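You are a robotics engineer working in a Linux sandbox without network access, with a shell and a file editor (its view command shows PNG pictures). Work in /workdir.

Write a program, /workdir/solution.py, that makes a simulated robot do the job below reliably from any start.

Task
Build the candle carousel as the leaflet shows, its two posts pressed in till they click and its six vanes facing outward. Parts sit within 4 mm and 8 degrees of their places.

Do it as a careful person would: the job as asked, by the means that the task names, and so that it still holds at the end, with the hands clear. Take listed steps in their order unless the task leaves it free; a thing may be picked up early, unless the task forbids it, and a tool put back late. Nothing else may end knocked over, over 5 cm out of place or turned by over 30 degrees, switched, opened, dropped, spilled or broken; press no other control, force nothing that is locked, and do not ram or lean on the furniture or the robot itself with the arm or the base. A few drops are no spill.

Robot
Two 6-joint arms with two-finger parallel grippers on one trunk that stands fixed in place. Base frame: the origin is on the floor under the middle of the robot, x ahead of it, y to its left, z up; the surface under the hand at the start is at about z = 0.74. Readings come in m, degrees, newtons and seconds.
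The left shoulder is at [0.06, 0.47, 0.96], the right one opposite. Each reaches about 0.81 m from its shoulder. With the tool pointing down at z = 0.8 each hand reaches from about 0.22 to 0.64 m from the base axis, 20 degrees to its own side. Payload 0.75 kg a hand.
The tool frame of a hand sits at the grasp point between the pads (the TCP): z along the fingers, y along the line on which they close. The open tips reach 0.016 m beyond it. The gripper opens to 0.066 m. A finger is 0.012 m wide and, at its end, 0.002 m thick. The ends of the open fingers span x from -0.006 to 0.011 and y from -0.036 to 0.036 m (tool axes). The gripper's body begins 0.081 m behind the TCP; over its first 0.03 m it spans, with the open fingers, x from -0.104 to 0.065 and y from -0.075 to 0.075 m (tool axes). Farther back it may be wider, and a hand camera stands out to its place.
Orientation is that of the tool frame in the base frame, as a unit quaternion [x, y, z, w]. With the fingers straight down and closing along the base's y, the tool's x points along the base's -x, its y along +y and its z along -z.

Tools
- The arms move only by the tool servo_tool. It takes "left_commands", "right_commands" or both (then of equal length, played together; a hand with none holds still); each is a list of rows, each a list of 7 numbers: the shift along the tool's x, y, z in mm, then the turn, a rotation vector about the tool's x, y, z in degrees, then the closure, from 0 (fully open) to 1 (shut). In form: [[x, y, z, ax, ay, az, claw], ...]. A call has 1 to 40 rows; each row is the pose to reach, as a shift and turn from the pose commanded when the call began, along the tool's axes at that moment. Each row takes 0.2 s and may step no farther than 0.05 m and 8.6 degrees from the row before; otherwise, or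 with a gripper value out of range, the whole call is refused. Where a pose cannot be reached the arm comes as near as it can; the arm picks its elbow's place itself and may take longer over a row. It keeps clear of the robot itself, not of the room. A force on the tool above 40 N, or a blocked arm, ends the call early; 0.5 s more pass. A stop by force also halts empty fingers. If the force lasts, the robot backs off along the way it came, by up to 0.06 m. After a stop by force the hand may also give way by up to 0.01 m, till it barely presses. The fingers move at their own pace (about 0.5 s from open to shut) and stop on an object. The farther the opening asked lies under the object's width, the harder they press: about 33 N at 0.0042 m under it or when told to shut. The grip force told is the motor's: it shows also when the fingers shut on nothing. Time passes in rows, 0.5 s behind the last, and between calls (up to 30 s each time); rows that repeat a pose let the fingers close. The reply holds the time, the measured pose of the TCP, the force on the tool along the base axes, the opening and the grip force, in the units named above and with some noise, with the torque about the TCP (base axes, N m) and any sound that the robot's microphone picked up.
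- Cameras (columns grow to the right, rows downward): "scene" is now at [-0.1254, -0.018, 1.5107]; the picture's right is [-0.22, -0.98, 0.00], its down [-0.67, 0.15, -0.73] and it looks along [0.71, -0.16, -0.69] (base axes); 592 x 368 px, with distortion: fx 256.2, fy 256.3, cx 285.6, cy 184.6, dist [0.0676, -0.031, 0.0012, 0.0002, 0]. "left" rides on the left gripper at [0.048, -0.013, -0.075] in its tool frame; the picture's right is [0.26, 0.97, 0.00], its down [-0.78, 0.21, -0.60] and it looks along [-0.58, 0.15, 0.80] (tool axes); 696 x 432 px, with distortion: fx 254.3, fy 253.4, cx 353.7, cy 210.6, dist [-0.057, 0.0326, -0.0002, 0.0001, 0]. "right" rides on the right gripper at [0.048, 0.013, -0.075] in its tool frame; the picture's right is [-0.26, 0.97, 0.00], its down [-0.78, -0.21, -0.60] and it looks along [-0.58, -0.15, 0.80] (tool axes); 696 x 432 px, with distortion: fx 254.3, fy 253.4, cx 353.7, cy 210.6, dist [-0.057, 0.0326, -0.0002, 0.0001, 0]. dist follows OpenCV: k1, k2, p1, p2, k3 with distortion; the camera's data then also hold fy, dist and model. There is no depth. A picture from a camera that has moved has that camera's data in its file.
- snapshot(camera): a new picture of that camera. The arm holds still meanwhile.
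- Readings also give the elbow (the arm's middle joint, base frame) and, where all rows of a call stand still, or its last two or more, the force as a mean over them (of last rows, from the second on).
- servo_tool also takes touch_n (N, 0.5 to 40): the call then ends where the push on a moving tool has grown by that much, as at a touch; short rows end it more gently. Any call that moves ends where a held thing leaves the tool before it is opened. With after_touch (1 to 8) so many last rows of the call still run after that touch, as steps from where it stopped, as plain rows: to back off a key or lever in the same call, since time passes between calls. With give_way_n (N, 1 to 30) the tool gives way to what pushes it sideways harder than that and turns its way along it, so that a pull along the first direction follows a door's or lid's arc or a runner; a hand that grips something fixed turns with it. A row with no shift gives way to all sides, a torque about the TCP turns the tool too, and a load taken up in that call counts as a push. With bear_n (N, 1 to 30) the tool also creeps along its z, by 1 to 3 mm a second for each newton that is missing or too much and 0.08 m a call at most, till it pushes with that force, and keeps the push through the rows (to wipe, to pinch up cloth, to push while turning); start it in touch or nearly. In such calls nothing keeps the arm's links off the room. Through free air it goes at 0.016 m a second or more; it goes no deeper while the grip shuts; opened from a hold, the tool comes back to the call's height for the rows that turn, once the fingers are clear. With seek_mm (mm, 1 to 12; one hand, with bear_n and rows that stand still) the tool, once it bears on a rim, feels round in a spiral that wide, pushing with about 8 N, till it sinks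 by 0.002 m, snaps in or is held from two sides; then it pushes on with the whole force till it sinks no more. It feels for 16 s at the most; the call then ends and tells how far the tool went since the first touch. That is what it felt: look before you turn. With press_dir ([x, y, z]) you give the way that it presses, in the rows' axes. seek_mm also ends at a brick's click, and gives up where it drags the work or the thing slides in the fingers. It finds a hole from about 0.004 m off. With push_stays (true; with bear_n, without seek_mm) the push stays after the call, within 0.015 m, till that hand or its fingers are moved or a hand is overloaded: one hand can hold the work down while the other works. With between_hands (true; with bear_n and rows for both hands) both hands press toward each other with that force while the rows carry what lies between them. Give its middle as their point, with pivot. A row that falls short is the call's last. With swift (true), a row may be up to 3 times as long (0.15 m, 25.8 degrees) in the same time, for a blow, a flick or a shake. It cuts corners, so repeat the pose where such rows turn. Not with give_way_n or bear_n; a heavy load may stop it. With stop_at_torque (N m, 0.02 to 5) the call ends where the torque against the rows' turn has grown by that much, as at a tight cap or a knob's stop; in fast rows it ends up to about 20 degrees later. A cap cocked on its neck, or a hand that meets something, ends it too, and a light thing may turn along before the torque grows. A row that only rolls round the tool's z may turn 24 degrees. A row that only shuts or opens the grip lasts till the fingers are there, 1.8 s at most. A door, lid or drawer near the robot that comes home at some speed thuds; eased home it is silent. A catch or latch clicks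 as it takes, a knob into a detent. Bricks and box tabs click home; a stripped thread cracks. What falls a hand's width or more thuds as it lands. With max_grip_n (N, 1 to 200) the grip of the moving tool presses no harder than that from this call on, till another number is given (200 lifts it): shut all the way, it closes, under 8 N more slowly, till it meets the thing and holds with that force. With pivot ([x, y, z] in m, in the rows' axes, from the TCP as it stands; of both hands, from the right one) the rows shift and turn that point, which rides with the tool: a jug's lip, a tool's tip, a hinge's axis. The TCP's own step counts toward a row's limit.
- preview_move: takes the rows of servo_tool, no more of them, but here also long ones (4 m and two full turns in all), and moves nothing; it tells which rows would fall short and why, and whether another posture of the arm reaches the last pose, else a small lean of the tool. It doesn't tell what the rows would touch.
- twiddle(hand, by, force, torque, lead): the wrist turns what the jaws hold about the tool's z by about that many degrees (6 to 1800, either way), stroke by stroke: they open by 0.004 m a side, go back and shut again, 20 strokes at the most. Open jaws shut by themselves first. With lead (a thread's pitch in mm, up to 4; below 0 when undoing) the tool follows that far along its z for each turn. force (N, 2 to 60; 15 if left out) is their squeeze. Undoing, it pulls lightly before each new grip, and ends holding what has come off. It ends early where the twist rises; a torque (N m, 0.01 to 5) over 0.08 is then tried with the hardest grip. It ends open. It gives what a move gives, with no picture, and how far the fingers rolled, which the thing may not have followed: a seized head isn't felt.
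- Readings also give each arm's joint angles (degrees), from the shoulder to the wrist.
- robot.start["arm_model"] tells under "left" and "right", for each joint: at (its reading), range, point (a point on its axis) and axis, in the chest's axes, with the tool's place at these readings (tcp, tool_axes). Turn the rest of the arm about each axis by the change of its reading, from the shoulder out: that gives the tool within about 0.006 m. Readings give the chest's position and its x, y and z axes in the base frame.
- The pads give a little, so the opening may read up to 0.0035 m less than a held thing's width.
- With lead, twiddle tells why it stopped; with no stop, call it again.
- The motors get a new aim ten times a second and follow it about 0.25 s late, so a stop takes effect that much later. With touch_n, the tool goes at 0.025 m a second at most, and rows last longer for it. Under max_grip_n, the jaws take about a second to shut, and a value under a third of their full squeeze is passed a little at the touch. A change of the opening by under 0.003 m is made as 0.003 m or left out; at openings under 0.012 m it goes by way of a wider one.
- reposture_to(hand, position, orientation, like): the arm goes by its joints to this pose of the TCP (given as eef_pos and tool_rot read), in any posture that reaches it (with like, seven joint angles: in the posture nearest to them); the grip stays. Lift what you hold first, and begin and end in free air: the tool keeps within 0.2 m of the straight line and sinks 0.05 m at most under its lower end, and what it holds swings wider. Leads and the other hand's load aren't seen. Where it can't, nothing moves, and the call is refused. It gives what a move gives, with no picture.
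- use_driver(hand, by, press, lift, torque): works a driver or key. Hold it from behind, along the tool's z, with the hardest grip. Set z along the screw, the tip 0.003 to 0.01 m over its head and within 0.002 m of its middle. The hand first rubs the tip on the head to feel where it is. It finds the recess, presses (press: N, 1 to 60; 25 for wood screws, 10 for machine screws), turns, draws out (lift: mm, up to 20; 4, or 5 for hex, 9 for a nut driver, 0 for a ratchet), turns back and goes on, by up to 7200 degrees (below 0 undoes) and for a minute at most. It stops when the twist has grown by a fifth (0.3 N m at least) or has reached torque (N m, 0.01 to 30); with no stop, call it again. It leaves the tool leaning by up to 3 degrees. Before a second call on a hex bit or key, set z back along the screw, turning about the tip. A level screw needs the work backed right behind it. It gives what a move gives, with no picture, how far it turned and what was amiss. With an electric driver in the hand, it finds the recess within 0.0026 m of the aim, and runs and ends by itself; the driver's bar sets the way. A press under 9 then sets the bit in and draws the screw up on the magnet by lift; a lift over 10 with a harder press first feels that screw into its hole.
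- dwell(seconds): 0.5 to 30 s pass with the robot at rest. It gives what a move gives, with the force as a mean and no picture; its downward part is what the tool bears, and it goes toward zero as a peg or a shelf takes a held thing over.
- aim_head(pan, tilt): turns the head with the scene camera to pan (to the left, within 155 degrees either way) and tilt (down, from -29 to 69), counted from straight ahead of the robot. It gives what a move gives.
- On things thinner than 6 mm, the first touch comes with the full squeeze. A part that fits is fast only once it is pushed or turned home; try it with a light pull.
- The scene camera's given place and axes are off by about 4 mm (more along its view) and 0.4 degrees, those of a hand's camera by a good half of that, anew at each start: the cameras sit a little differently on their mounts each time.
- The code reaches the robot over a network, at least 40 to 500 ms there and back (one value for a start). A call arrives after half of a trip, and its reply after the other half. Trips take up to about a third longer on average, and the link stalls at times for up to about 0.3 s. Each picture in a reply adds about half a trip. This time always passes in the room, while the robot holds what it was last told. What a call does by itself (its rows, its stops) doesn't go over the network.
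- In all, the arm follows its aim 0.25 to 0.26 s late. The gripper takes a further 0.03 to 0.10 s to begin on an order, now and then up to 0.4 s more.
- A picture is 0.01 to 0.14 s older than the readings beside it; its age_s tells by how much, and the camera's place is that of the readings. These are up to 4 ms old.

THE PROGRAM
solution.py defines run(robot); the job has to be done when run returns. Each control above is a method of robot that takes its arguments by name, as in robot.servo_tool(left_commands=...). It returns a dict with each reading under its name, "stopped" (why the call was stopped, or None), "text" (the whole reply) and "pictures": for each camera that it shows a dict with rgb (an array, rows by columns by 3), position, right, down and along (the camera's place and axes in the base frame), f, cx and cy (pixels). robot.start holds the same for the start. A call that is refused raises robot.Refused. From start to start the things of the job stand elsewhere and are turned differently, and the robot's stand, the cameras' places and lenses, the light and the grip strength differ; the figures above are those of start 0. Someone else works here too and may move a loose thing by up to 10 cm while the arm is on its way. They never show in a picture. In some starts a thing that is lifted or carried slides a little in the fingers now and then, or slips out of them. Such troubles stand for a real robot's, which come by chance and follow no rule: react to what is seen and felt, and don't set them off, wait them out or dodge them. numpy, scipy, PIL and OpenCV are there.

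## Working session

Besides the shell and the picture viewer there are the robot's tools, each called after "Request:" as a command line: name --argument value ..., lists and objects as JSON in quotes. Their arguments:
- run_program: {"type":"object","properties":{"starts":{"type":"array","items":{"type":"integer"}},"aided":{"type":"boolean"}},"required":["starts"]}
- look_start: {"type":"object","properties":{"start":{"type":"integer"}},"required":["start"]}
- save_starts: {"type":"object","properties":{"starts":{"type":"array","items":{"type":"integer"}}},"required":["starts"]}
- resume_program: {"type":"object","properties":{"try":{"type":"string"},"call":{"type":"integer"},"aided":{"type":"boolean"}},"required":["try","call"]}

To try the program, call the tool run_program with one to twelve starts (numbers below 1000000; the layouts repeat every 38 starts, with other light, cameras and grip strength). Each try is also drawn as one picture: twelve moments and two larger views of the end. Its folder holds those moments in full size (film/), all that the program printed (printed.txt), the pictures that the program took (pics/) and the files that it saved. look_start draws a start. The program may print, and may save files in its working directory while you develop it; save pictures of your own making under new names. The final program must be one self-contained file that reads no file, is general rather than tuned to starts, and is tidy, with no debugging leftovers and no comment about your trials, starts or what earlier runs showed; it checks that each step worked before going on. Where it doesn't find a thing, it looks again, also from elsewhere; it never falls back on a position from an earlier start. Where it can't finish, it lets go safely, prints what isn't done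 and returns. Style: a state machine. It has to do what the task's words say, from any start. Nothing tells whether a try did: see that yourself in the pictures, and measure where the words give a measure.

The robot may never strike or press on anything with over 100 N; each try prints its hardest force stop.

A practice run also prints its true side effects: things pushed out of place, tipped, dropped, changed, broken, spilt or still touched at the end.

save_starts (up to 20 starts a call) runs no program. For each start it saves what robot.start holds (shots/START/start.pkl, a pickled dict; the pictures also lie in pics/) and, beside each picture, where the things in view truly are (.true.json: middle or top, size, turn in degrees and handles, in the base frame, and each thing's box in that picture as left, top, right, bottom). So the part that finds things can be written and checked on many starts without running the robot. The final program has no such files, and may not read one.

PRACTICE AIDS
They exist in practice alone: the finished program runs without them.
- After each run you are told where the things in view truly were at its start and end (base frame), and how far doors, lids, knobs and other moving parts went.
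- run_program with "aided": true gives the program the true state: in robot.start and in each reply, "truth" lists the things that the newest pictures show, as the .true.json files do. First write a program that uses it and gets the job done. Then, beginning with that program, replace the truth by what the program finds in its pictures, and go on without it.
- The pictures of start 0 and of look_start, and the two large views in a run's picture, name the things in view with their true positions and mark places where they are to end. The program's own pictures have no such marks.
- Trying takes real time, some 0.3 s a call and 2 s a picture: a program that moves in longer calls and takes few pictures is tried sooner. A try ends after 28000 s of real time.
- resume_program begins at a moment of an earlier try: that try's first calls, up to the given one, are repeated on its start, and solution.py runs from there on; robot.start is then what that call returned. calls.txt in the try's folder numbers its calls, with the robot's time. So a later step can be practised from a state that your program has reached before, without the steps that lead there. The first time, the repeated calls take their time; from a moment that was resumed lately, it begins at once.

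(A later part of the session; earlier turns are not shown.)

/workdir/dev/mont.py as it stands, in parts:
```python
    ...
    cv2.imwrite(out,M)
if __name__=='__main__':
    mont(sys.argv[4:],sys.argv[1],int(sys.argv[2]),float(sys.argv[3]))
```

View /workdir/pics/m.png

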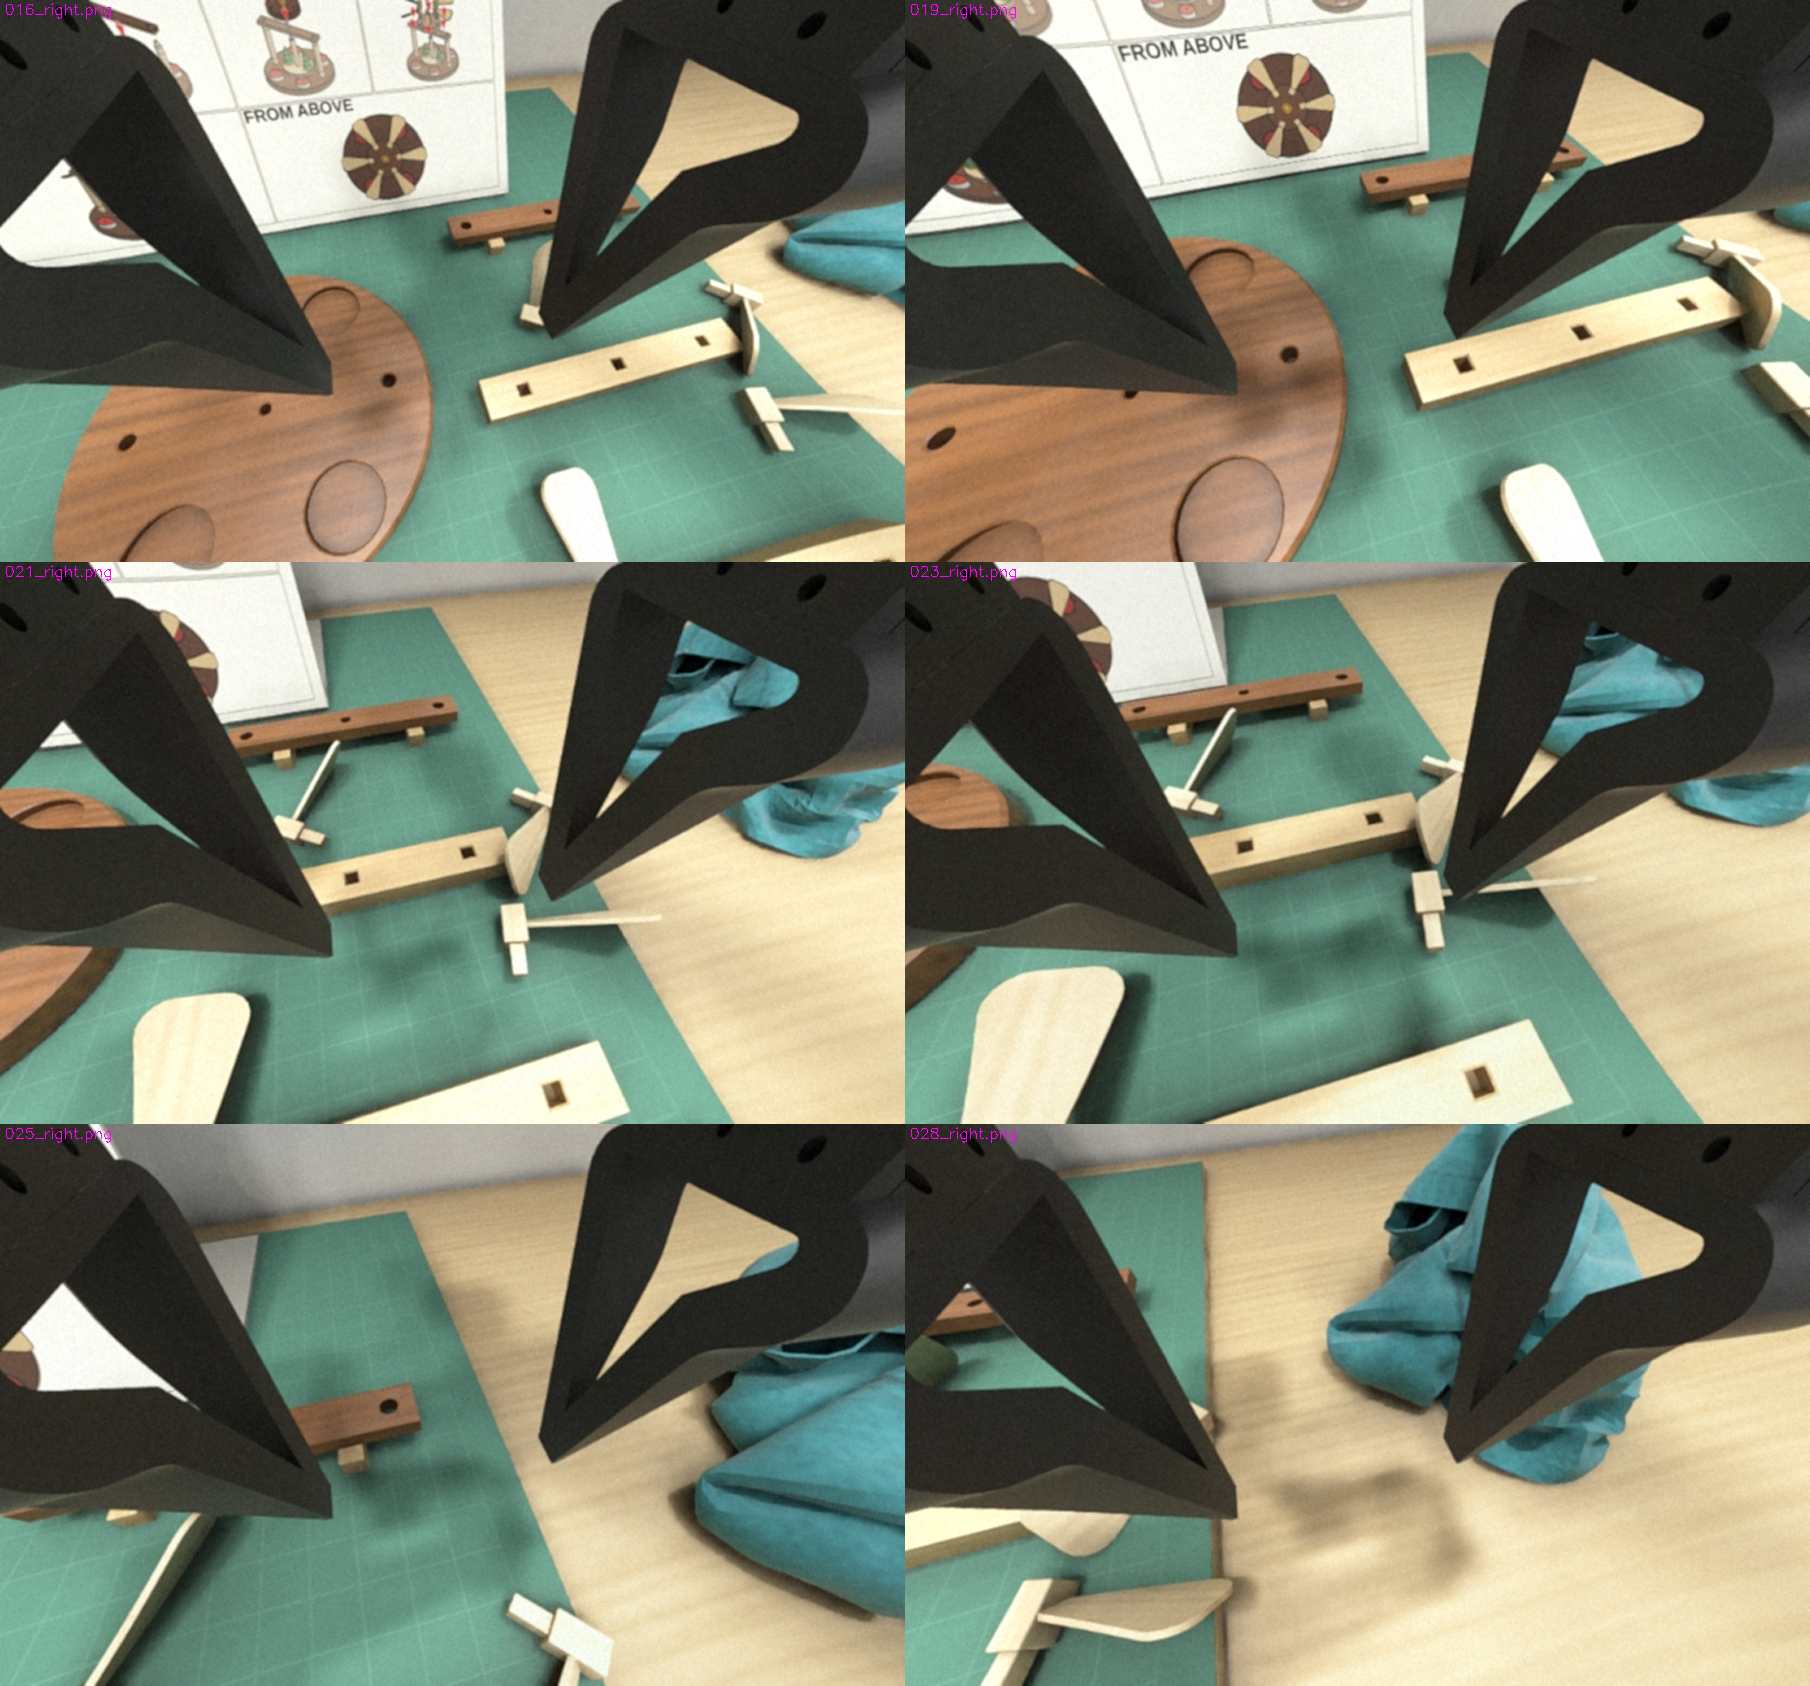

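View /workdir/pics/m2.png

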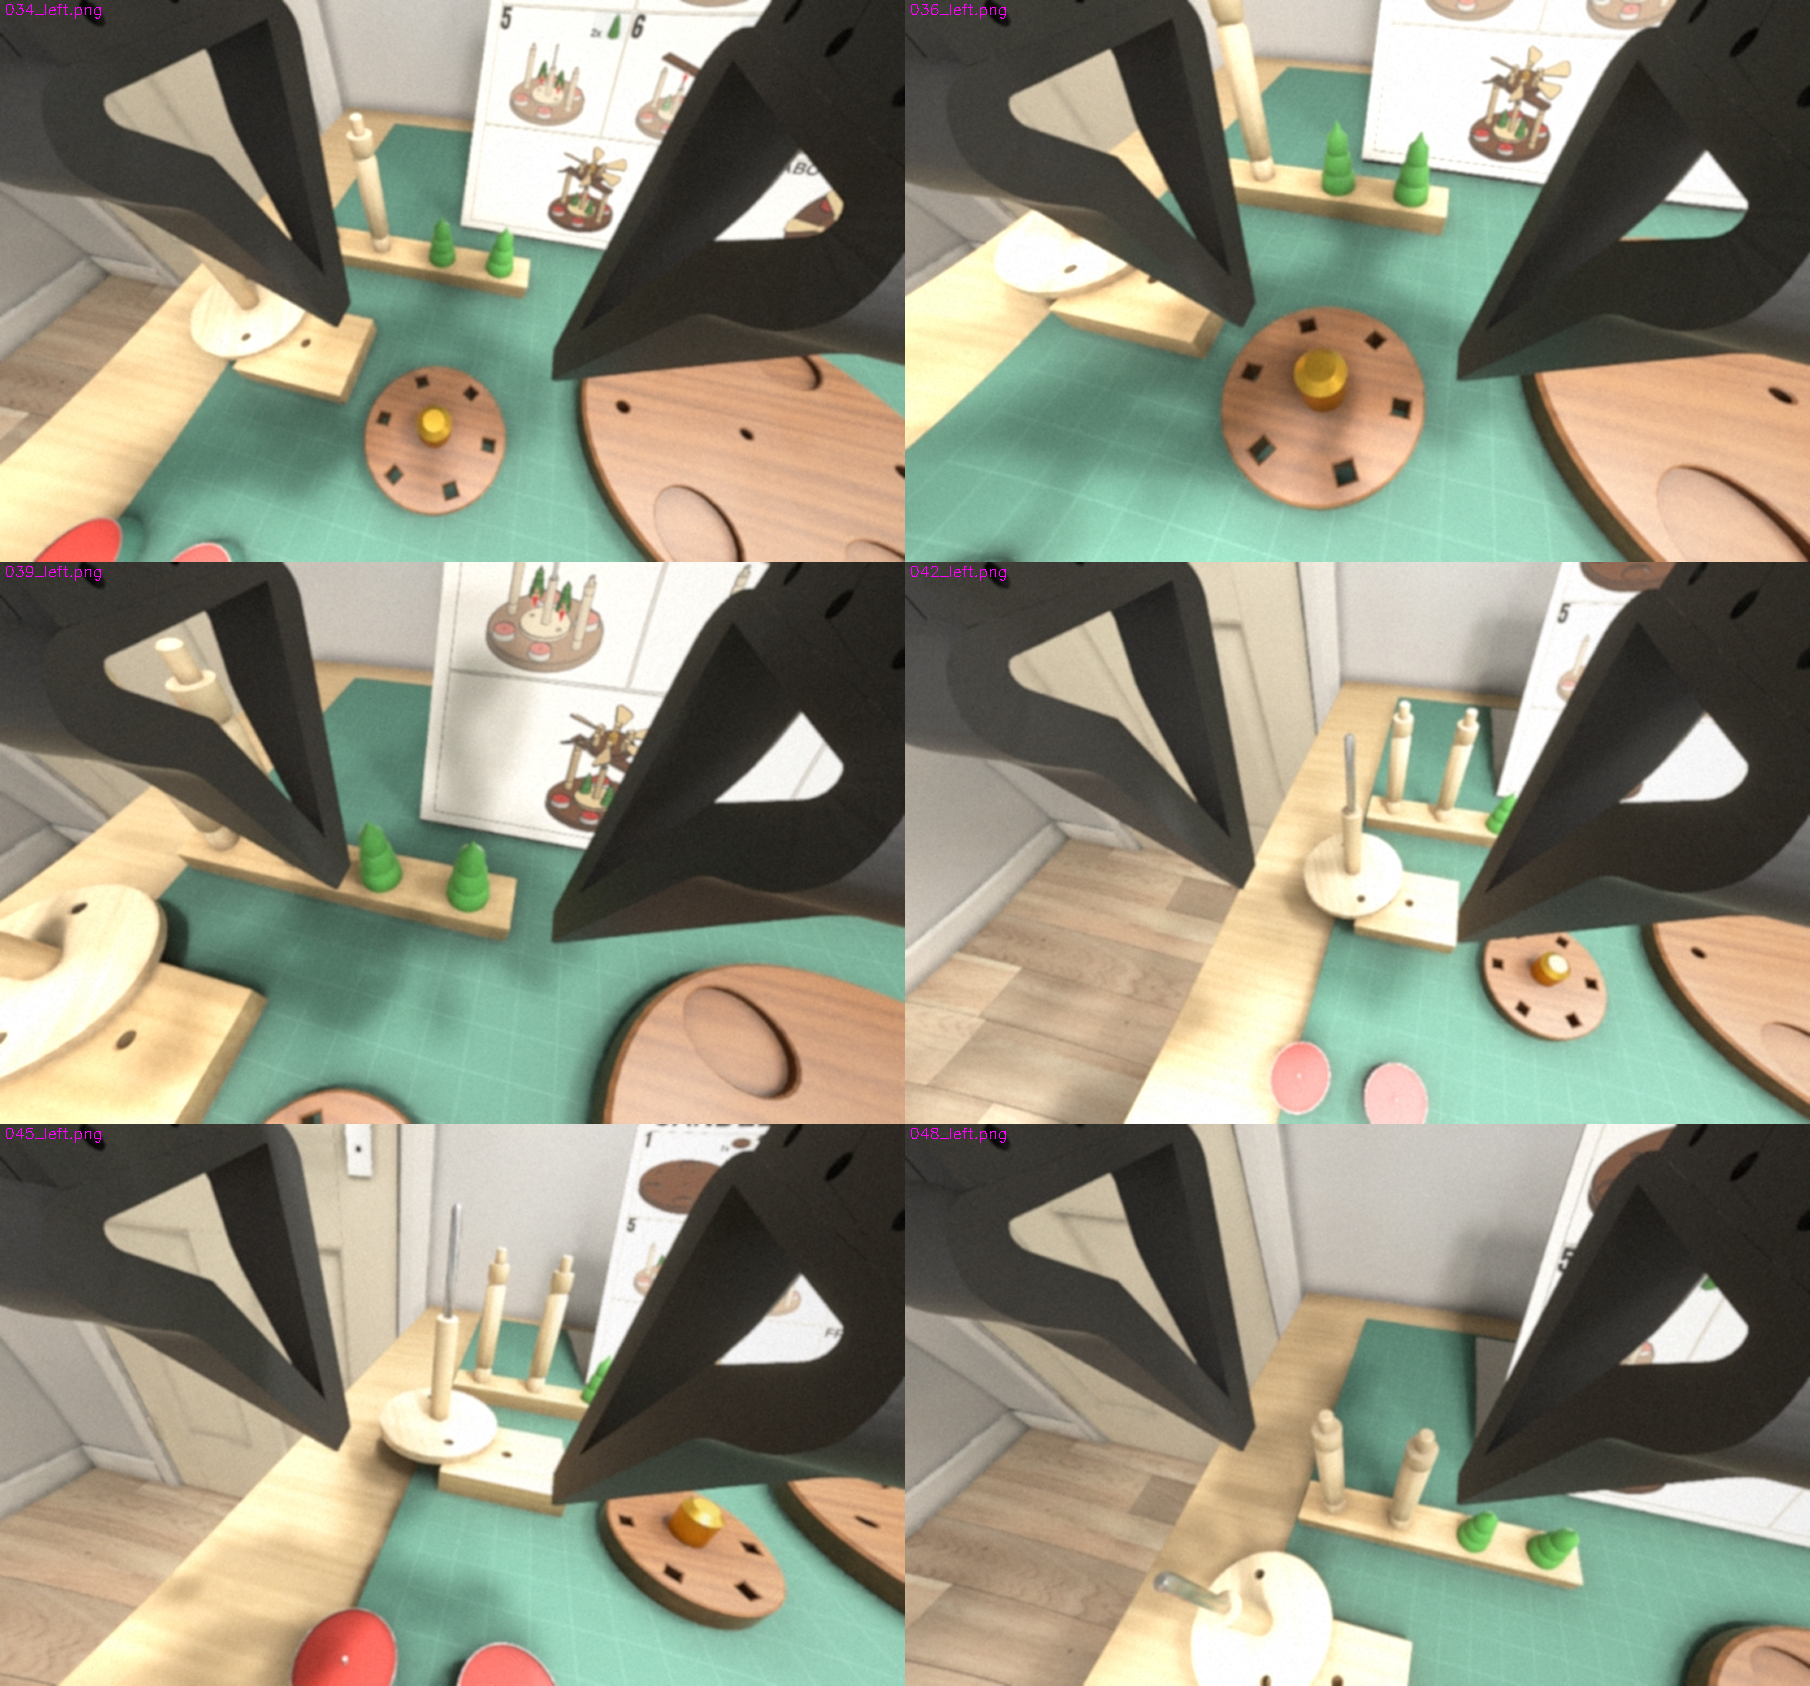

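```bash
cd /workdir; cat > dev/kin0.py <<'E'
import numpy as np, cv2, time, pickle
from scipy.spatial.transform import Rotation as Rot
DOWN=np.diag([-1.,1,-1])
def rz(a): c,s=np.cos(a),np.sin(a); return np.array([[c,-s,0],[s,c,0],[0,0,1.]])
def ry(a): c,s=np.cos(a),np.sin(a); return np.array([[c,0,s],[0,1.,0],[-s,0,c]])
def rx(a): c,s=np.cos(a),np.sin(a); return np.array([[1.,0,0],[0,c,-s],[0,s,c]])
D=np.pi/180
L1=np.hypot(.3,.06); A1=np.arctan2(.06,.3); L2=0.3; L3=0.1997
SH={'left':np.array([.06,.47,.96]),'right':np.array([.06,-.47,.96])}
SG={'left':-1,'right':1}
def TT(R,p):
    T=np.eye(4); T[:3,:3]=R; T[:3,3]=p; return T
def fk(side,q,full=False):
    R1=rz(q[0]); e=SH[side]+R1@ry(q[1]+A1)[:,2]*L1
    R3=R1@ry(q[1]+q[2]); w=e+R3[:,2]*L2
    R4=R3@rz(q[3]); R=R4@ry(q[4])@rz(q[5]); p=w+R[:,2]*L3
    if not full: return TT(R,p)
    ax=[np.array([0,0,1.]),R1[:,1],R1[:,1],R3[:,2],R4[:,1],R[:,2]]; pt=[SH[side],SH[side],e,w,w,w]
    J=np.array([np.r_[np.cross(a,p-o),a] for a,o in zip(ax,pt)]).T
    return TT(R,p),J,ax,pt
def ik(side,T):
    w=T[:3,3]-T[:3,2]*L3-SH[side]; r=np.hypot(w[0],w[1]); d=np.linalg.norm(w)
    c=(d*d-L1*L1-L2*L2)/(2*L1*L2)
    if c>1: return None
    b=np.arccos(c); q1=np.arctan2(w[1],w[0])
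    u=np.arctan2(r,w[2])-np.arctan2(L2*np.sin(b),L1+L2*np.cos(b))
    q2=u-A1; q3=b+A1
    M=(rz(q1)@ry(q2+q3)).T@T[:3,:3]
    return np.array([q1,q2,q3,np.arctan2(M[1,2],M[0,2]),np.arccos(M[2,2]),np.arctan2(M[2,1],-M[2,0])])
def read_T(r,side): return TT(Rot.from_quat(r[side+'_tool_rot']).as_matrix(),r[side+'_eef_pos'])
def read_q(r,side):
    a=np.array(r[side+'_joint angles'])[[0,1,3,4,5,6]]*D; s=SG[side]; return a*[s,1,1,s,1,s]
def row(T0,T,claw):
    M=np.linalg.inv(T0)@T
    return [float(x) for x in [*(M[:3,3]*1000),*Rot.from_matrix(M[:3,:3]).as_rotvec(degrees=True),claw]]
class Bot:
    def __init__(s,robot):
        s.robot=robot; s.last=robot.start; s.log=[]
        s.cmd={a:TT(DOWN,read_T(s.last,a)[:3,3]) for a in SH}; s.claw={a:0. for a in SH}
    def play(s,paths,**kw):
        n=max(len(p) for p in paths.values())
        for k in range(0,n,40):
            arg={}
            for a,p in paths.items():
                seg=[p[min(i,len(p)-1)] for i in range(k,min(n,k+40))]
                arg[a+'_commands']=[row(s.cmd[a],T,s.claw[a]) for T in seg]; s.cmd[a]=seg[-1]
            s.last=s.robot.servo_tool(**arg,**kw)
            if s.last['stopped'] or 'reach' in s.last['text']: print(s.last['text'])
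        s.log.append(dict(cmd=dict(s.cmd),r={k:v for k,v in s.last.items() if k not in('pictures',)}))
        return s.last
    def jpath(s,a,q,v=1.):
        q0=ik(a,s.cmd[a]); n=1
        while True:
            P=[fk(a,q0+(q-q0)*k/n) for k in range(n+1)]
            rr=np.array([row(A,B,0) for A,B in zip(P,P[1:])])
            if np.linalg.norm(rr[:,:3],axis=1).max()<45*v and np.linalg.norm(rr[:,3:6],axis=1).max()<8*v: return P[1:]
            n+=1
    def goq(s,v=1.,**qs): return s.play({a:s.jpath(a,q,v) for a,q in qs.items()})
    def go(s,a,T,v=1.):
        q=ik(a,T)
        if q is None: print('no ik',a,T[:3,3]); return None
        return s.goq(v,**{a:q})
    def snap(s,c):
        r=s.robot.snapshot(camera=c); s.log.append(dict(cam=c,pic=r['pictures'][c],truth=r.get('truth'),cmd=dict(s.cmd),r={k:v for k,v in s.last.items() if k!='pictures'})); return r
E
cat dev/kin0.py > solution.py; cat >> solution.py <<'E'
def run(robot):
    B=Bot(robot); rng=np.random.default_rng(1)
    for a in SH: print(np.round(ik(a,read_T(robot.start,a))/D,2),read_q(robot.start,a)/D)
    for (x,y,z,t) in [(0.36,0.25,0.95,0),(0.5,0.17,0.95,40),(0.45,0.3,0.9,10)]:
        q0={}
        for a in SH:
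            p=np.array([x,-SG[a]*y,z]); d=p-SH[a]; az=np.arctan2(d[1],d[0])
            q0[a]=ik(a,TT(rz(az)@ry(-t*D)@DOWN,p))
        B.goq(**q0)
        q={a:q0[a].copy() for a in SH}
        for k in range(45):
            sc=[3,1,0.4][k//15]
            for a in SH: q[a]=q[a]+(rng.normal(size=6)*sc*D*[.5,.5,.7,1,1,1])-(q[a]-q0[a])*0.1*sc
            B.goq(**q)
            if k%15==14:
                r=robot.dwell(seconds=2); B.log.append(dict(cmd=dict(B.cmd),r=r,dwell=1))
    pickle.dump(B.log,open('log.pkl','wb'))
E
```

```text
(no output)
```

Request:
run_program --starts '[0,5]'

```text
start 0: the program ran to its end; ended at 152 s after 147 calls; force stops 0; side effects: none; picture: runs/006_start0/film.png
truly, at the start (base frame, m): red tealight middle [0.34, -0.117, 0.757], turned -122.0 degrees; red tealight middle [0.314, 0.007, 0.757], turned -6.0 degrees; red tealight middle [0.34, 0.222, 0.757], turned -90.0 degrees; red tealight middle [0.338, 0.283, 0.757], turned -96.0 degrees; carousel rotor middle [0.492, 0.284, 0.829], turned 26.0 degrees; little tree middle [0.58, 0.157, 0.784], turned -90.0 degrees; little tree middle [0.58, 0.107, 0.784], turned -90.0 degrees; bridge bar middle [0.59, -0.283, 0.765], turned -90.0 degrees; vane hub middle [0.439, 0.127, 0.768], turned 90.0 degrees; carousel vane middle [0.371, -0.208, 0.767], turned 0.0 degrees; carousel vane middle [0.29, -0.362, 0.754], turned 102.0 degrees; carousel vane middle [0.396, -0.378, 0.761], turned -104.0 degrees; carousel vane middle [0.309, -0.053, 0.754], turned -177.0 degrees; carousel vane middle [0.525, -0.261, 0.761], turned -34.0 degrees; carousel vane middle [0.464, -0.375, 0.761], turned 135.0 degrees; carousel post middle [0.58, 0.262, 0.817], turned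 -90.0 degrees
truly, at the end (base frame, m): red tealight middle [0.34, -0.117, 0.757], turned -122.0 degrees; red tealight middle [0.314, 0.007, 0.757], turned -6.0 degrees; red tealight middle [0.34, 0.222, 0.757], turned -90.0 degrees; red tealight middle [0.338, 0.283, 0.757], turned -96.0 degrees; carousel rotor middle [0.507, 0.327, 0.815], turned 21.0 degrees; little tree middle [0.58, 0.157, 0.784], turned -90.0 degrees; little tree middle [0.58, 0.107, 0.784], turned -90.0 degrees; bridge bar middle [0.59, -0.283, 0.765], turned -90.0 degrees; vane hub middle [0.439, 0.127, 0.768], turned 90.0 degrees; carousel vane middle [0.371, -0.208, 0.767], turned 0.0 degrees; carousel vane middle [0.29, -0.362, 0.754], turned 102.0 degrees; carousel vane middle [0.396, -0.378, 0.761], turned -104.0 degrees; carousel vane middle [0.309, -0.053, 0.754], turned -177.0 degrees; carousel vane middle [0.525, -0.261, 0.761], turned -34.0 degrees; carousel vane middle [0.464, -0.375, 0.761], turned 135.0 degrees; carousel post middle [0.58, 0.262, 0.817], turned -90.0 degrees
[-42.51  15.07  80.84   0.11  84.65 -42.4 ] [-42.5  15.2  80.6   0.1  84.8 -42.4]
[51.17 13.04 82.21 -0.   85.49 51.06] [51.2 13.1 82.1  0.  85.5 51.1]

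start 5: the program ran to its end; ended at 166 s after 147 calls; force stops 0; side effects: none; picture: runs/006_start5/film.png
truly, at the start (base frame, m): red tealight middle [0.306, 0.021, 0.757], turned 179.0 degrees; red tealight middle [0.324, 0.149, 0.757], turned 43.0 degrees; red tealight middle [0.361, 0.385, 0.757], turned 63.0 degrees; red tealight middle [0.35, 0.222, 0.757], turned -62.0 degrees; carousel rotor middle [0.482, 0.379, 0.829], turned -41.0 degrees; little tree middle [0.58, 0.257, 0.784], turned -90.0 degrees; little tree middle [0.58, 0.207, 0.784], turned -90.0 degrees; bridge bar middle [0.59, -0.183, 0.765], turned -90.0 degrees; vane hub middle [0.495, 0.217, 0.768], turned -90.0 degrees; carousel vane middle [0.323, -0.068, 0.757], turned -131.0 degrees; carousel vane middle [0.371, -0.173, 0.767], turned 0.0 degrees; carousel vane middle [0.363, -0.249, 0.759], turned 36.0 degrees; carousel vane middle [0.484, -0.301, 0.761], turned -28.0 degrees; carousel vane middle [0.455, -0.108, 0.766], turned -90.0 degrees; carousel vane middle [0.531, -0.222, 0.761], turned -141.0 degrees; carousel post middle [0.58, 0.362, 0.817], turned -90.0 degrees
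truly, at the end (base frame, m): red tealight middle [0.306, 0.021, 0.757], turned 179.0 degrees; red tealight middle [0.324, 0.149, 0.757], turned 43.0 degrees; red tealight middle [0.361, 0.385, 0.757], turned 63.0 degrees; red tealight middle [0.35, 0.222, 0.757], turned -62.0 degrees; carousel rotor middle [0.482, 0.379, 0.829], turned -41.0 degrees; little tree middle [0.58, 0.257, 0.784], turned -90.0 degrees; little tree middle [0.58, 0.207, 0.784], turned -90.0 degrees; bridge bar middle [0.59, -0.183, 0.765], turned -90.0 degrees; vane hub middle [0.495, 0.217, 0.768], turned -90.0 degrees; carousel vane middle [0.323, -0.068, 0.757], turned -131.0 degrees; carousel vane middle [0.371, -0.173, 0.767], turned 0.0 degrees; carousel vane middle [0.363, -0.249, 0.759], turned 36.0 degrees; carousel vane middle [0.484, -0.301, 0.761], turned -28.0 degrees; carousel vane middle [0.455, -0.108, 0.766], turned -90.0 degrees; carousel vane middle [0.531, -0.222, 0.761], turned -141.0 degrees; carousel post middle [0.58, 0.362, 0.817], turned -90.0 degrees
[-3.165e+01  1.244e+01  8.148e+01 -7.000e-02  8.684e+01 -3.164e+01] [-31.7  12.6  81.3  -0.   87.  -31.6]
[ 6.101e+01  2.009e+01  6.588e+01 -3.000e-02  9.479e+01  6.089e+01] [61.  20.2 65.7  0.  94.8 60.9]
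```

```bash
cd /workdir; ls -la --time-style=full-iso runs runs/00[6-9]*/log.pkl
```

```text
-rw-r--r-- 1 agent agent 350110 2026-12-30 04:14:02.629929704 +0000 runs/006_start0/log.pkl
-rw-r--r-- 1 agent agent 349109 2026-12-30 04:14:06.929929511 +0000 runs/006_start5/log.pkl

runs:
total 28
drwxr-xr-x 7 agent agent 4096 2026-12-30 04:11:54.581935455 +0000 .
drwxr-xr-x 7 agent agent 4096 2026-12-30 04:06:29.351197625 +0000 ..
drwxr-xr-x 3 agent agent 4096 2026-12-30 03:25:30.246060496 +0000 002_start1
drwxr-xr-x 4 agent agent 4096 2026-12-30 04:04:09.909956323 +0000 004_start0
drwxr-xr-x 4 agent agent 4096 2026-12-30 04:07:35.525947089 +0000 005_start0
drwxr-xr-x 4 agent agent 4096 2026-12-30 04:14:09.725929386 +0000 006_start0
drwxr-xr-x 4 agent agent 4096 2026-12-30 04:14:13.957929196 +0000 006_start5
```

```bash
cd /workdir; python3 -c "import matplotlib; print(matplotlib.__version__)"; python3 -c "import numba" ; which gcc cc; cat > dev/an1.py <<'E'
import sys; sys.path.insert(0,'dev')
from kin0 import *
np.set_printoptions(precision=2,suppress=True,linewidth=200)
log=pickle.load(open(sys.argv[1],'rb'))
a=sys.argv[2]
prev=None
for i,l in enumerate(log[:int(sys.argv[3])]):
    qc=ik(a,l['cmd'][a]); qm=ik(a,read_T(l['r'],a)); qr=read_q(l['r'],a)
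    J=fk(a,qm,True)[1]
    tau=J.T@np.r_[l['r'][a+'_contact_force'],l['r'][a+'_wrist_torque']]
    if prev is not None: print(i,'dc',(qc-prev[0])/D,'dm',(qm-prev[1])/D,'e',(qc-qm)/D,'tau',tau,l.get('dwell',''))
    prev=(qc,qm)
E
python3 dev/an1.py runs/006_start0/log.pkl right 50
```

```text
1 dc [-0.81  0.87  0.77  0.88  0.09  1.64] dm [-1.   -0.15  0.98  1.15 -0.1   0.63] e [ 0.06 -0.32  0.7  -0.15 -0.88  0.58] tau [ 0.24 -0.64 -2.08  0.08 -0.97 -0.04] 
2 dc [-0.93 -0.65 -0.21 -1.09  3.86  2.53] dm [-0.96  0.03  0.02 -1.06  3.32  2.35] e [ 0.09 -0.99  0.47 -0.18 -0.34  0.76] tau [ 0.2   0.17 -1.32  0.12 -1.14 -0.01] 
3 dc [ 3.7  -1.74 -0.96  6.19  0.76  0.74] dm [ 3.33 -1.41 -0.14  5.9   0.93  1.07] e [ 0.46 -1.32 -0.35  0.11 -0.52  0.42] tau [-0.16  1.5   1.2  -0.25 -0.2  -0.05] 
4 dc [-0.7  -0.96 -0.08 -1.51 -1.3  -2.99] dm [-0.33 -0.78 -0.49 -1.14 -0.57 -2.54] e [ 0.09 -1.5   0.05 -0.26 -1.25 -0.02] tau [0.23 1.48 1.34 0.12 0.23 0.04] 
5 dc [ 0.94 -0.87  2.07 -1.4  -4.77 -1.52] dm [ 0.93 -0.97  1.32 -1.53 -4.91 -1.38] e [ 0.1  -1.4   0.8  -0.13 -1.11 -0.16] tau [-0.14 -0.02 -2.19  0.06 -1.36  0.05] 
6 dc [-0.31  2.14 -3.94 -0.16  4.08 -1.01] dm [-0.12 -0.1  -2.47 -0.11  3.1  -1.03] e [-0.09  0.84 -0.66 -0.18 -0.13 -0.15] tau [0.27 0.45 2.48 0.12 1.28 0.03] 
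7 dc [-0.73 -0.31  2.34 -0.29 -5.71 -3.4 ] dm [-0.77  0.22  0.94 -0.33 -4.76 -3.64] e [-0.05  0.32  0.73 -0.14 -1.08  0.09] tau [ 0.   -1.05 -1.15  0.03 -0.16  0.02] 
8 dc [ 0.97  0.84 -0.19 -1.56  4.06 -5.55] dm [ 0.77  0.74 -0.1  -1.63  3.46 -5.04] e [ 0.14  0.42  0.64 -0.08 -0.47 -0.42] tau [ 0.03 -1.09 -0.68  0.08 -0.03  0.02] 
9 dc [-0.83  1.2   2.62  0.83 -2.95 -1.67] dm [-0.55  0.75  2.81  0.65 -2.61 -2.12] e [-0.14  0.87  0.45  0.11 -0.81  0.03] tau [ 0.26 -0.97 -1.16  0.14 -0.15 -0.01] 
10 dc [-0.34 -0.14 -2.22  0.84 -2.54  5.37] dm [-0.3   0.07 -1.4   0.97 -2.44  5.03] e [-0.17  0.66 -0.37 -0.02 -0.91  0.37] tau [-0.2   1.04  3.07 -0.23  1.72 -0.03] 
11 dc [-2.16  0.77 -1.82 -2.34  0.28  3.36] dm [-2.16  0.97 -2.32 -2.33  0.15  3.36] e [-0.18  0.45  0.13 -0.03 -0.79  0.37] tau [-0.27  0.57  2.94 -0.14  1.58 -0.  ] 
12 dc [ 0.37 -2.03 -1.8   4.25  1.08  0.59] dm [ 0.16  0.02 -2.18  3.87  1.29  0.77] e [ 0.03 -1.6   0.5   0.36 -0.99  0.19] tau [-0.38  1.47  1.18 -0.29 -0.06 -0.03] 
13 dc [ 1.5  -0.62 -1.19 -4.1  -0.26  5.46] dm [ 1.25 -0.65 -0.91 -3.43 -0.03  5.06] e [ 0.28 -1.57  0.23 -0.31 -1.22  0.59] tau [-0.31  1.75  1.19 -0.17  0.09 -0.  ] 
14 dc [-1.14  0.8   2.86  1.83  6.91 -0.43] dm [-1.02  0.    1.98  1.58  6.38 -0.07] e [ 0.16 -0.78  1.11 -0.06 -0.69  0.22] tau [ 0.2  -0.66 -1.95  0.13 -1.15  0.02] 
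15 dc [-2.36  1.45 -0.68 -4.23  0.83  3.02] dm [-2.12  0.31  0.05 -3.82  0.94  2.52] e [-0.09  0.37  0.39 -0.47 -0.79  0.72] tau [0.22 0.85 2.59 0.23 1.17 0.01] 
16 dc [0. 0. 0. 0. 0. 0.] dm [-0.09  0.1  -0.22 -0.22  0.2   0.08] e [ 0.    0.27  0.61 -0.25 -0.99  0.65] tau [0.35 0.31 2.09 0.25 1.13 0.  ] 1
17 dc [-0.11 -0.03 -0.84  0.35 -0.9   0.61] dm [-0.06 -0.04 -0.43  0.21 -0.69  0.61] e [-0.05  0.28  0.19 -0.11 -1.2   0.65] tau [-0.05  1.02  2.65 -0.05  1.44 -0.03] 
18 dc [ 0.57 -0.6   1.61  2.17 -1.42 -0.3 ] dm [ 0.45  0.12  0.82  1.69 -1.52  0.33] e [ 0.08 -0.45  0.98  0.37 -1.09  0.02] tau [ 0.04 -0.79 -1.92 -0.03 -0.74 -0.05] 
19 dc [ 0.49 -0.34  0.   -0.63 -0.34 -1.81] dm [ 0.44  0.04  0.05 -0.21 -0.26 -1.75] e [ 0.12 -0.82  0.93 -0.06 -1.18 -0.05] tau [-0.13 -0.64 -1.98  0.02 -0.86  0.05] 
20 dc [ 0.03 -0.05 -0.3  -0.53 -1.44  0.06] dm [-0.   -0.03  0.04 -0.41 -1.45 -0.13] e [ 0.15 -0.83  0.59 -0.18 -1.17  0.14] tau [-0.11  0.29 -0.37  0.06 -0.26  0.05] 
21 dc [ 0.4   0.16 -0.79  0.82 -0.73 -1.59] dm [ 0.14 -0.11 -0.31  0.65 -0.64 -1.7 ] e [ 0.41 -0.57  0.11 -0.01 -1.26  0.25] tau [0.19 0.92 1.84 0.08 0.92 0.01] 
22 dc [-0.62  0.32  0.03  0.29 -0.3  -0.37] dm [-0.07  0.08 -0.14  0.08 -0.45 -0.24] e [-0.14 -0.33  0.28  0.2  -1.11  0.12] tau [ 0.09  0.66  1.45  0.01  0.8  -0.01] 
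23 dc [ 0.43 -0.14 -0.33  0.56 -1.69 -1.3 ] dm [ 0.17 -0.03 -0.37  0.56 -1.33 -0.74] e [ 0.12 -0.44  0.32  0.2  -1.47 -0.44] tau [-0.2   1.18  2.41 -0.17  1.25 -0.01] 
24 dc [-0.15  0.16 -1.41  2.98 -0.46 -0.87] dm [-0.08 -0.06 -0.97  2.96 -0.91 -1.44] e [ 0.06 -0.22 -0.13  0.22 -1.02  0.13] tau [0.42 0.68 1.93 0.09 1.13 0.02] 
25 dc [ 0.04  0.22 -0.19  0.02  0.48 -0.73] dm [-0.03  0.05 -0.16  0.13  0.08 -0.32] e [ 0.12 -0.06 -0.15  0.11 -0.62 -0.28] tau [-0.    0.94  2.34 -0.01  1.03  0.04] 
26 dc [ 0.24  0.09 -0.08  0.25  2.02 -0.29] dm [ 0.1  -0.04 -0.22  0.27  1.9  -0.71] e [ 0.27  0.07 -0.01  0.09 -0.49  0.14] tau [ 0.06  1.1   2.92 -0.12  1.35  0.01] 
27 dc [ 0.87 -0.05  0.7   0.51 -0.27  1.48] dm [0.88 0.03 0.02 0.61 0.02 1.16] e [ 0.26 -0.01  0.67 -0.01 -0.78  0.46] tau [ 0.25 -1.07 -1.71  0.14 -0.49  0.01] 
28 dc [-0.77  0.65  0.35 -1.14 -0.85 -0.49] dm [-0.56  0.13  0.26 -0.71 -0.73 -0.38] e [ 0.05  0.5   0.76 -0.44 -0.89  0.35] tau [-0.32 -0.91 -1.17 -0.05 -0.21  0.02] 
29 dc [ 0.71 -0.11  0.7  -1.72  0.78 -0.08] dm [ 0.53  0.1   0.47 -1.83  0.44  0.16] e [ 0.23  0.29  0.99 -0.32 -0.55  0.11] tau [-0.17 -0.93 -1.44 -0.02 -0.69 -0.03] 
30 dc [-0.59 -0.35  0.44  0.4   0.14 -0.84] dm [-0.36 -0.03  0.69  0.14  0.05 -1.  ] e [ 0.   -0.03  0.74 -0.06 -0.46  0.27] tau [ 0.   -0.86 -1.46  0.02 -0.71  0.01] 
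31 dc [ 0.57 -0.24  0.84 -1.31  0.62 -0.45] dm [ 0.57 -0.01  0.94 -1.22  0.38 -0.02] e [-0.   -0.25  0.63 -0.15 -0.22 -0.16] tau [-0.22 -0.67 -1.66 -0.06 -0.93  0.01] 
32 dc [0. 0. 0. 0. 0. 0.] dm [ 0.04  0.03  0.06 -0.08  0.06 -0.05] e [-0.04 -0.28  0.58 -0.07 -0.27 -0.11] tau [ 0.11 -0.36 -1.15  0.1  -0.76 -0.  ] 1
33 dc [ 0.17 -0.26  0.2   0.25  0.85 -0.64] dm [ 0.05  0.01  0.02  0.2   1.36 -0.84] e [ 0.09 -0.56  0.76 -0.01 -0.79  0.09] tau [-0.16 -0.16 -0.28 -0.1  -0.24 -0.  ] 
34 dc [-0.11  0.1   0.09  0.55 -0.04  0.46] dm [ 0.03 -0.    0.11  0.27 -0.07  0.42] e [-0.06 -0.45  0.74  0.27 -0.75  0.13] tau [-0.15 -0.4  -1.72 -0.14 -0.88 -0.06] 
35 dc [ 0.16  0.14  0.03 -0.18 -0.11 -0.64] dm [ 0.01 -0.04  0.07  0.12 -0.06 -0.39] e [ 0.09 -0.27  0.69 -0.03 -0.8  -0.13] tau [-0.4  -0.02 -0.83 -0.23 -0.54 -0.01] 
36 dc [-0.07  0.38 -0.39  0.15  0.35  0.22] dm [ 0.11  0.01 -0.03 -0.08  0.16  0.13] e [-0.09  0.1   0.33  0.2  -0.62 -0.04] tau [-0.43 -0.08  0.86 -0.23  0.49 -0.06] 
37 dc [-0.21  0.18  0.31 -0.37  0.32  0.11] dm [-0.25  0.06 -0.06 -0.01  0.37 -0.24] e [-0.05  0.22  0.71 -0.15 -0.67  0.3 ] tau [ 0.09 -0.67 -0.72  0.1  -0.26  0.02] 
38 dc [ 0.23 -0.16  0.14  0.11  0.53 -0.15] dm [-0.04 -0.03  0.05  0.12  0.78 -0.07] e [ 0.23  0.08  0.8  -0.17 -0.92  0.23] tau [-0.23 -0.27 -0.58 -0.07 -0.38 -0.01] 
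39 dc [-0.2  -0.26 -0.1  -0.34  0.36  0.61] dm [ 0.03  0.03 -0.04 -0.35  0.46  0.51] e [-0.   -0.21  0.74 -0.16 -1.03  0.33] tau [ 0.14 -0.49 -0.27  0.09 -0.06 -0.01] 
40 dc [ 0.21 -0.08  0.07 -0.25 -0.41 -0.04] dm [ 0.02 -0.07  0.13 -0.1  -0.39  0.15] e [ 0.19 -0.22  0.68 -0.3  -1.05  0.14] tau [-0.28 -0.54 -1.38 -0.1  -0.5  -0.03] 
41 dc [ 0.34  0.12 -0.06  0.06 -0.07 -0.06] dm [ 0.39 -0.02  0.06 -0.26 -0.09 -0.11] e [ 0.15 -0.07  0.55  0.02 -1.03  0.2 ] tau [-0.04 -0.57 -1.2   0.01 -0.42 -0.02] 
42 dc [ 0.06  0.1   0.1   0.07  0.16 -0.23] dm [ 0.2   0.02 -0.01  0.   -0.01  0.05] e [ 0.01  0.01  0.66  0.08 -0.85 -0.08] tau [ 0.13 -0.55 -1.11  0.16 -0.58  0.02] 
43 dc [ 0.21  0.23  0.02 -0.38 -0.55  0.11] dm [ 0.01 -0.    0.04  0.   -0.04  0.01] e [ 0.21  0.23  0.64 -0.29 -1.37  0.03] tau [-0.17 -0.54  0.03 -0.04  0.41  0.04] 
44 dc [ 0.04 -0.03 -0.33  0.84 -0.61 -0.39] dm [ 0.28  0.1  -0.1   0.43 -0.61 -0.22] e [-0.03  0.1   0.41  0.11 -1.37 -0.14] tau [0.17 0.23 1.37 0.01 0.99 0.01] 
45 dc [-0.27 -0.16  0.53 -0.58 -0.37 -0.01] dm [-0.04 -0.14  0.28 -0.33 -0.76 -0.02] e [-0.25  0.08  0.66 -0.14 -0.97 -0.13] tau [-0.06 -0.82 -1.48  0.02 -0.47 -0.02] 
46 dc [-0.31  0.28  0.69 -0.35  0.    0.62] dm [-0.29  0.02  0.64 -0.43 -0.05  0.53] e [-0.28  0.34  0.71 -0.07 -0.92 -0.04] tau [-0.09 -0.52 -0.67  0.02 -0.18  0.01] 
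47 dc [ 0.07 -0.29  0.18  0.72  0.46  0.43] dm [-0.02  0.07  0.11  0.45  0.41 -0.02] e [-0.18 -0.02  0.78  0.2  -0.87  0.41] tau [ 0.28 -0.06  0.32  0.08  0.1  -0.04] 
48 dc [0. 0. 0. 0. 0. 0.] dm [-0.04  0.05 -0.02  0.15  0.05  0.13] e [-0.15 -0.07  0.8   0.05 -0.92  0.28] tau [ 0.44 -0.45  0.12  0.17  0.21 -0.03] 1
49 dc [ -1.57   8.25  -2.69  -1.48 -46.99   0.43] dm [ -1.62   7.51  -1.56  -1.27 -46.46   0.56] e [-0.1   0.67 -0.33 -0.17 -1.44  0.15] tau [0.24 0.07 2.16 0.08 1.27 0.03] Traceback (most recent call last):
  File "<string>", line 1, in <module>
    import matplotlib; print(matplotlib.__version__)
    ^^^^^^^^^^^^^^^^^
ModuleNotFoundError: No module named 'matplotlib'
Traceback (most recent call last):
  File "<string>", line 1, in <module>
    import numba
ModuleNotFoundError: No module named 'numba'
which: no gcc in (/usr/local/sbin:/usr/local/bin:/usr/sbin:/usr/bin:/sbin:/bin)
which: no cc in (/usr/local/sbin:/usr/local/bin:/usr/sbin:/usr/bin:/sbin:/bin)
```

```bash
cd /workdir; cat > dev/rect0.py <<'E'
import sys; sys.path.insert(0,'dev')
from kin0 import *
def proj(p,P):
    d=(P-p['position'])@np.array([p['right'],p['down'],p['along']]).T
    x=d[...,0]/d[...,2]; y=d[...,1]/d[...,2]; k1,k2,p1,p2,k3=p['dist']; r=x*x+y*y; s=1+k1*r+k2*r*r
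    return np.stack([p['cx']+p['f']*(x*s+2*p1*x*y+p2*(r+2*x*x)),p['cy']+p['fy']*(y*s+p1*(r+2*y*y)+2*p2*x*y)],-1)
def rect(p,z,x0,x1,y0,y1,res):
    X,Y=np.meshgrid(np.arange(x1,x0,-res),np.arange(y1,y0,-res),indexing='ij')
    uv=proj(p,np.stack([X,Y,X*0+z],-1)).astype(np.float32)
    im=cv2.remap(p['rgb'][...,::-1].copy(),uv[...,0],uv[...,1],cv2.INTER_CUBIC)
    for x in np.arange(np.ceil(x0*20)/20,x1,.05):
        r=int(round((x1-x)/res)); cv2.line(im,(0,r),(12,r),(255,0,255)); cv2.putText(im,'%d'%round(x*1000),(14,r+4),0,.4,(255,0,255))
        for y in np.arange(np.ceil(y0*20)/20,y1,.05):
            c=int(round((y1-y)/res)); cv2.circle(im,(c,r),1,(255,0,255),-1)
    for y in np.arange(np.ceil(y0*20)/20,y1,.05):
        c=int(round((y1-y)/res)); cv2.putText(im,'%d'%round(y*1000),(c-12,12),0,.4,(255,0,255))
    return im
if __name__=='__main__':
    S=pickle.load(open('runs/005_start0/shots.pkl','rb'))
    cv2.imwrite('pics/m.png',rect(S[0]['pictures']['scene'],0.755,0.2,0.95,-0.65,0.5,0.0008))
E
python3 dev/rect0.py
```

```text
(no output)
```

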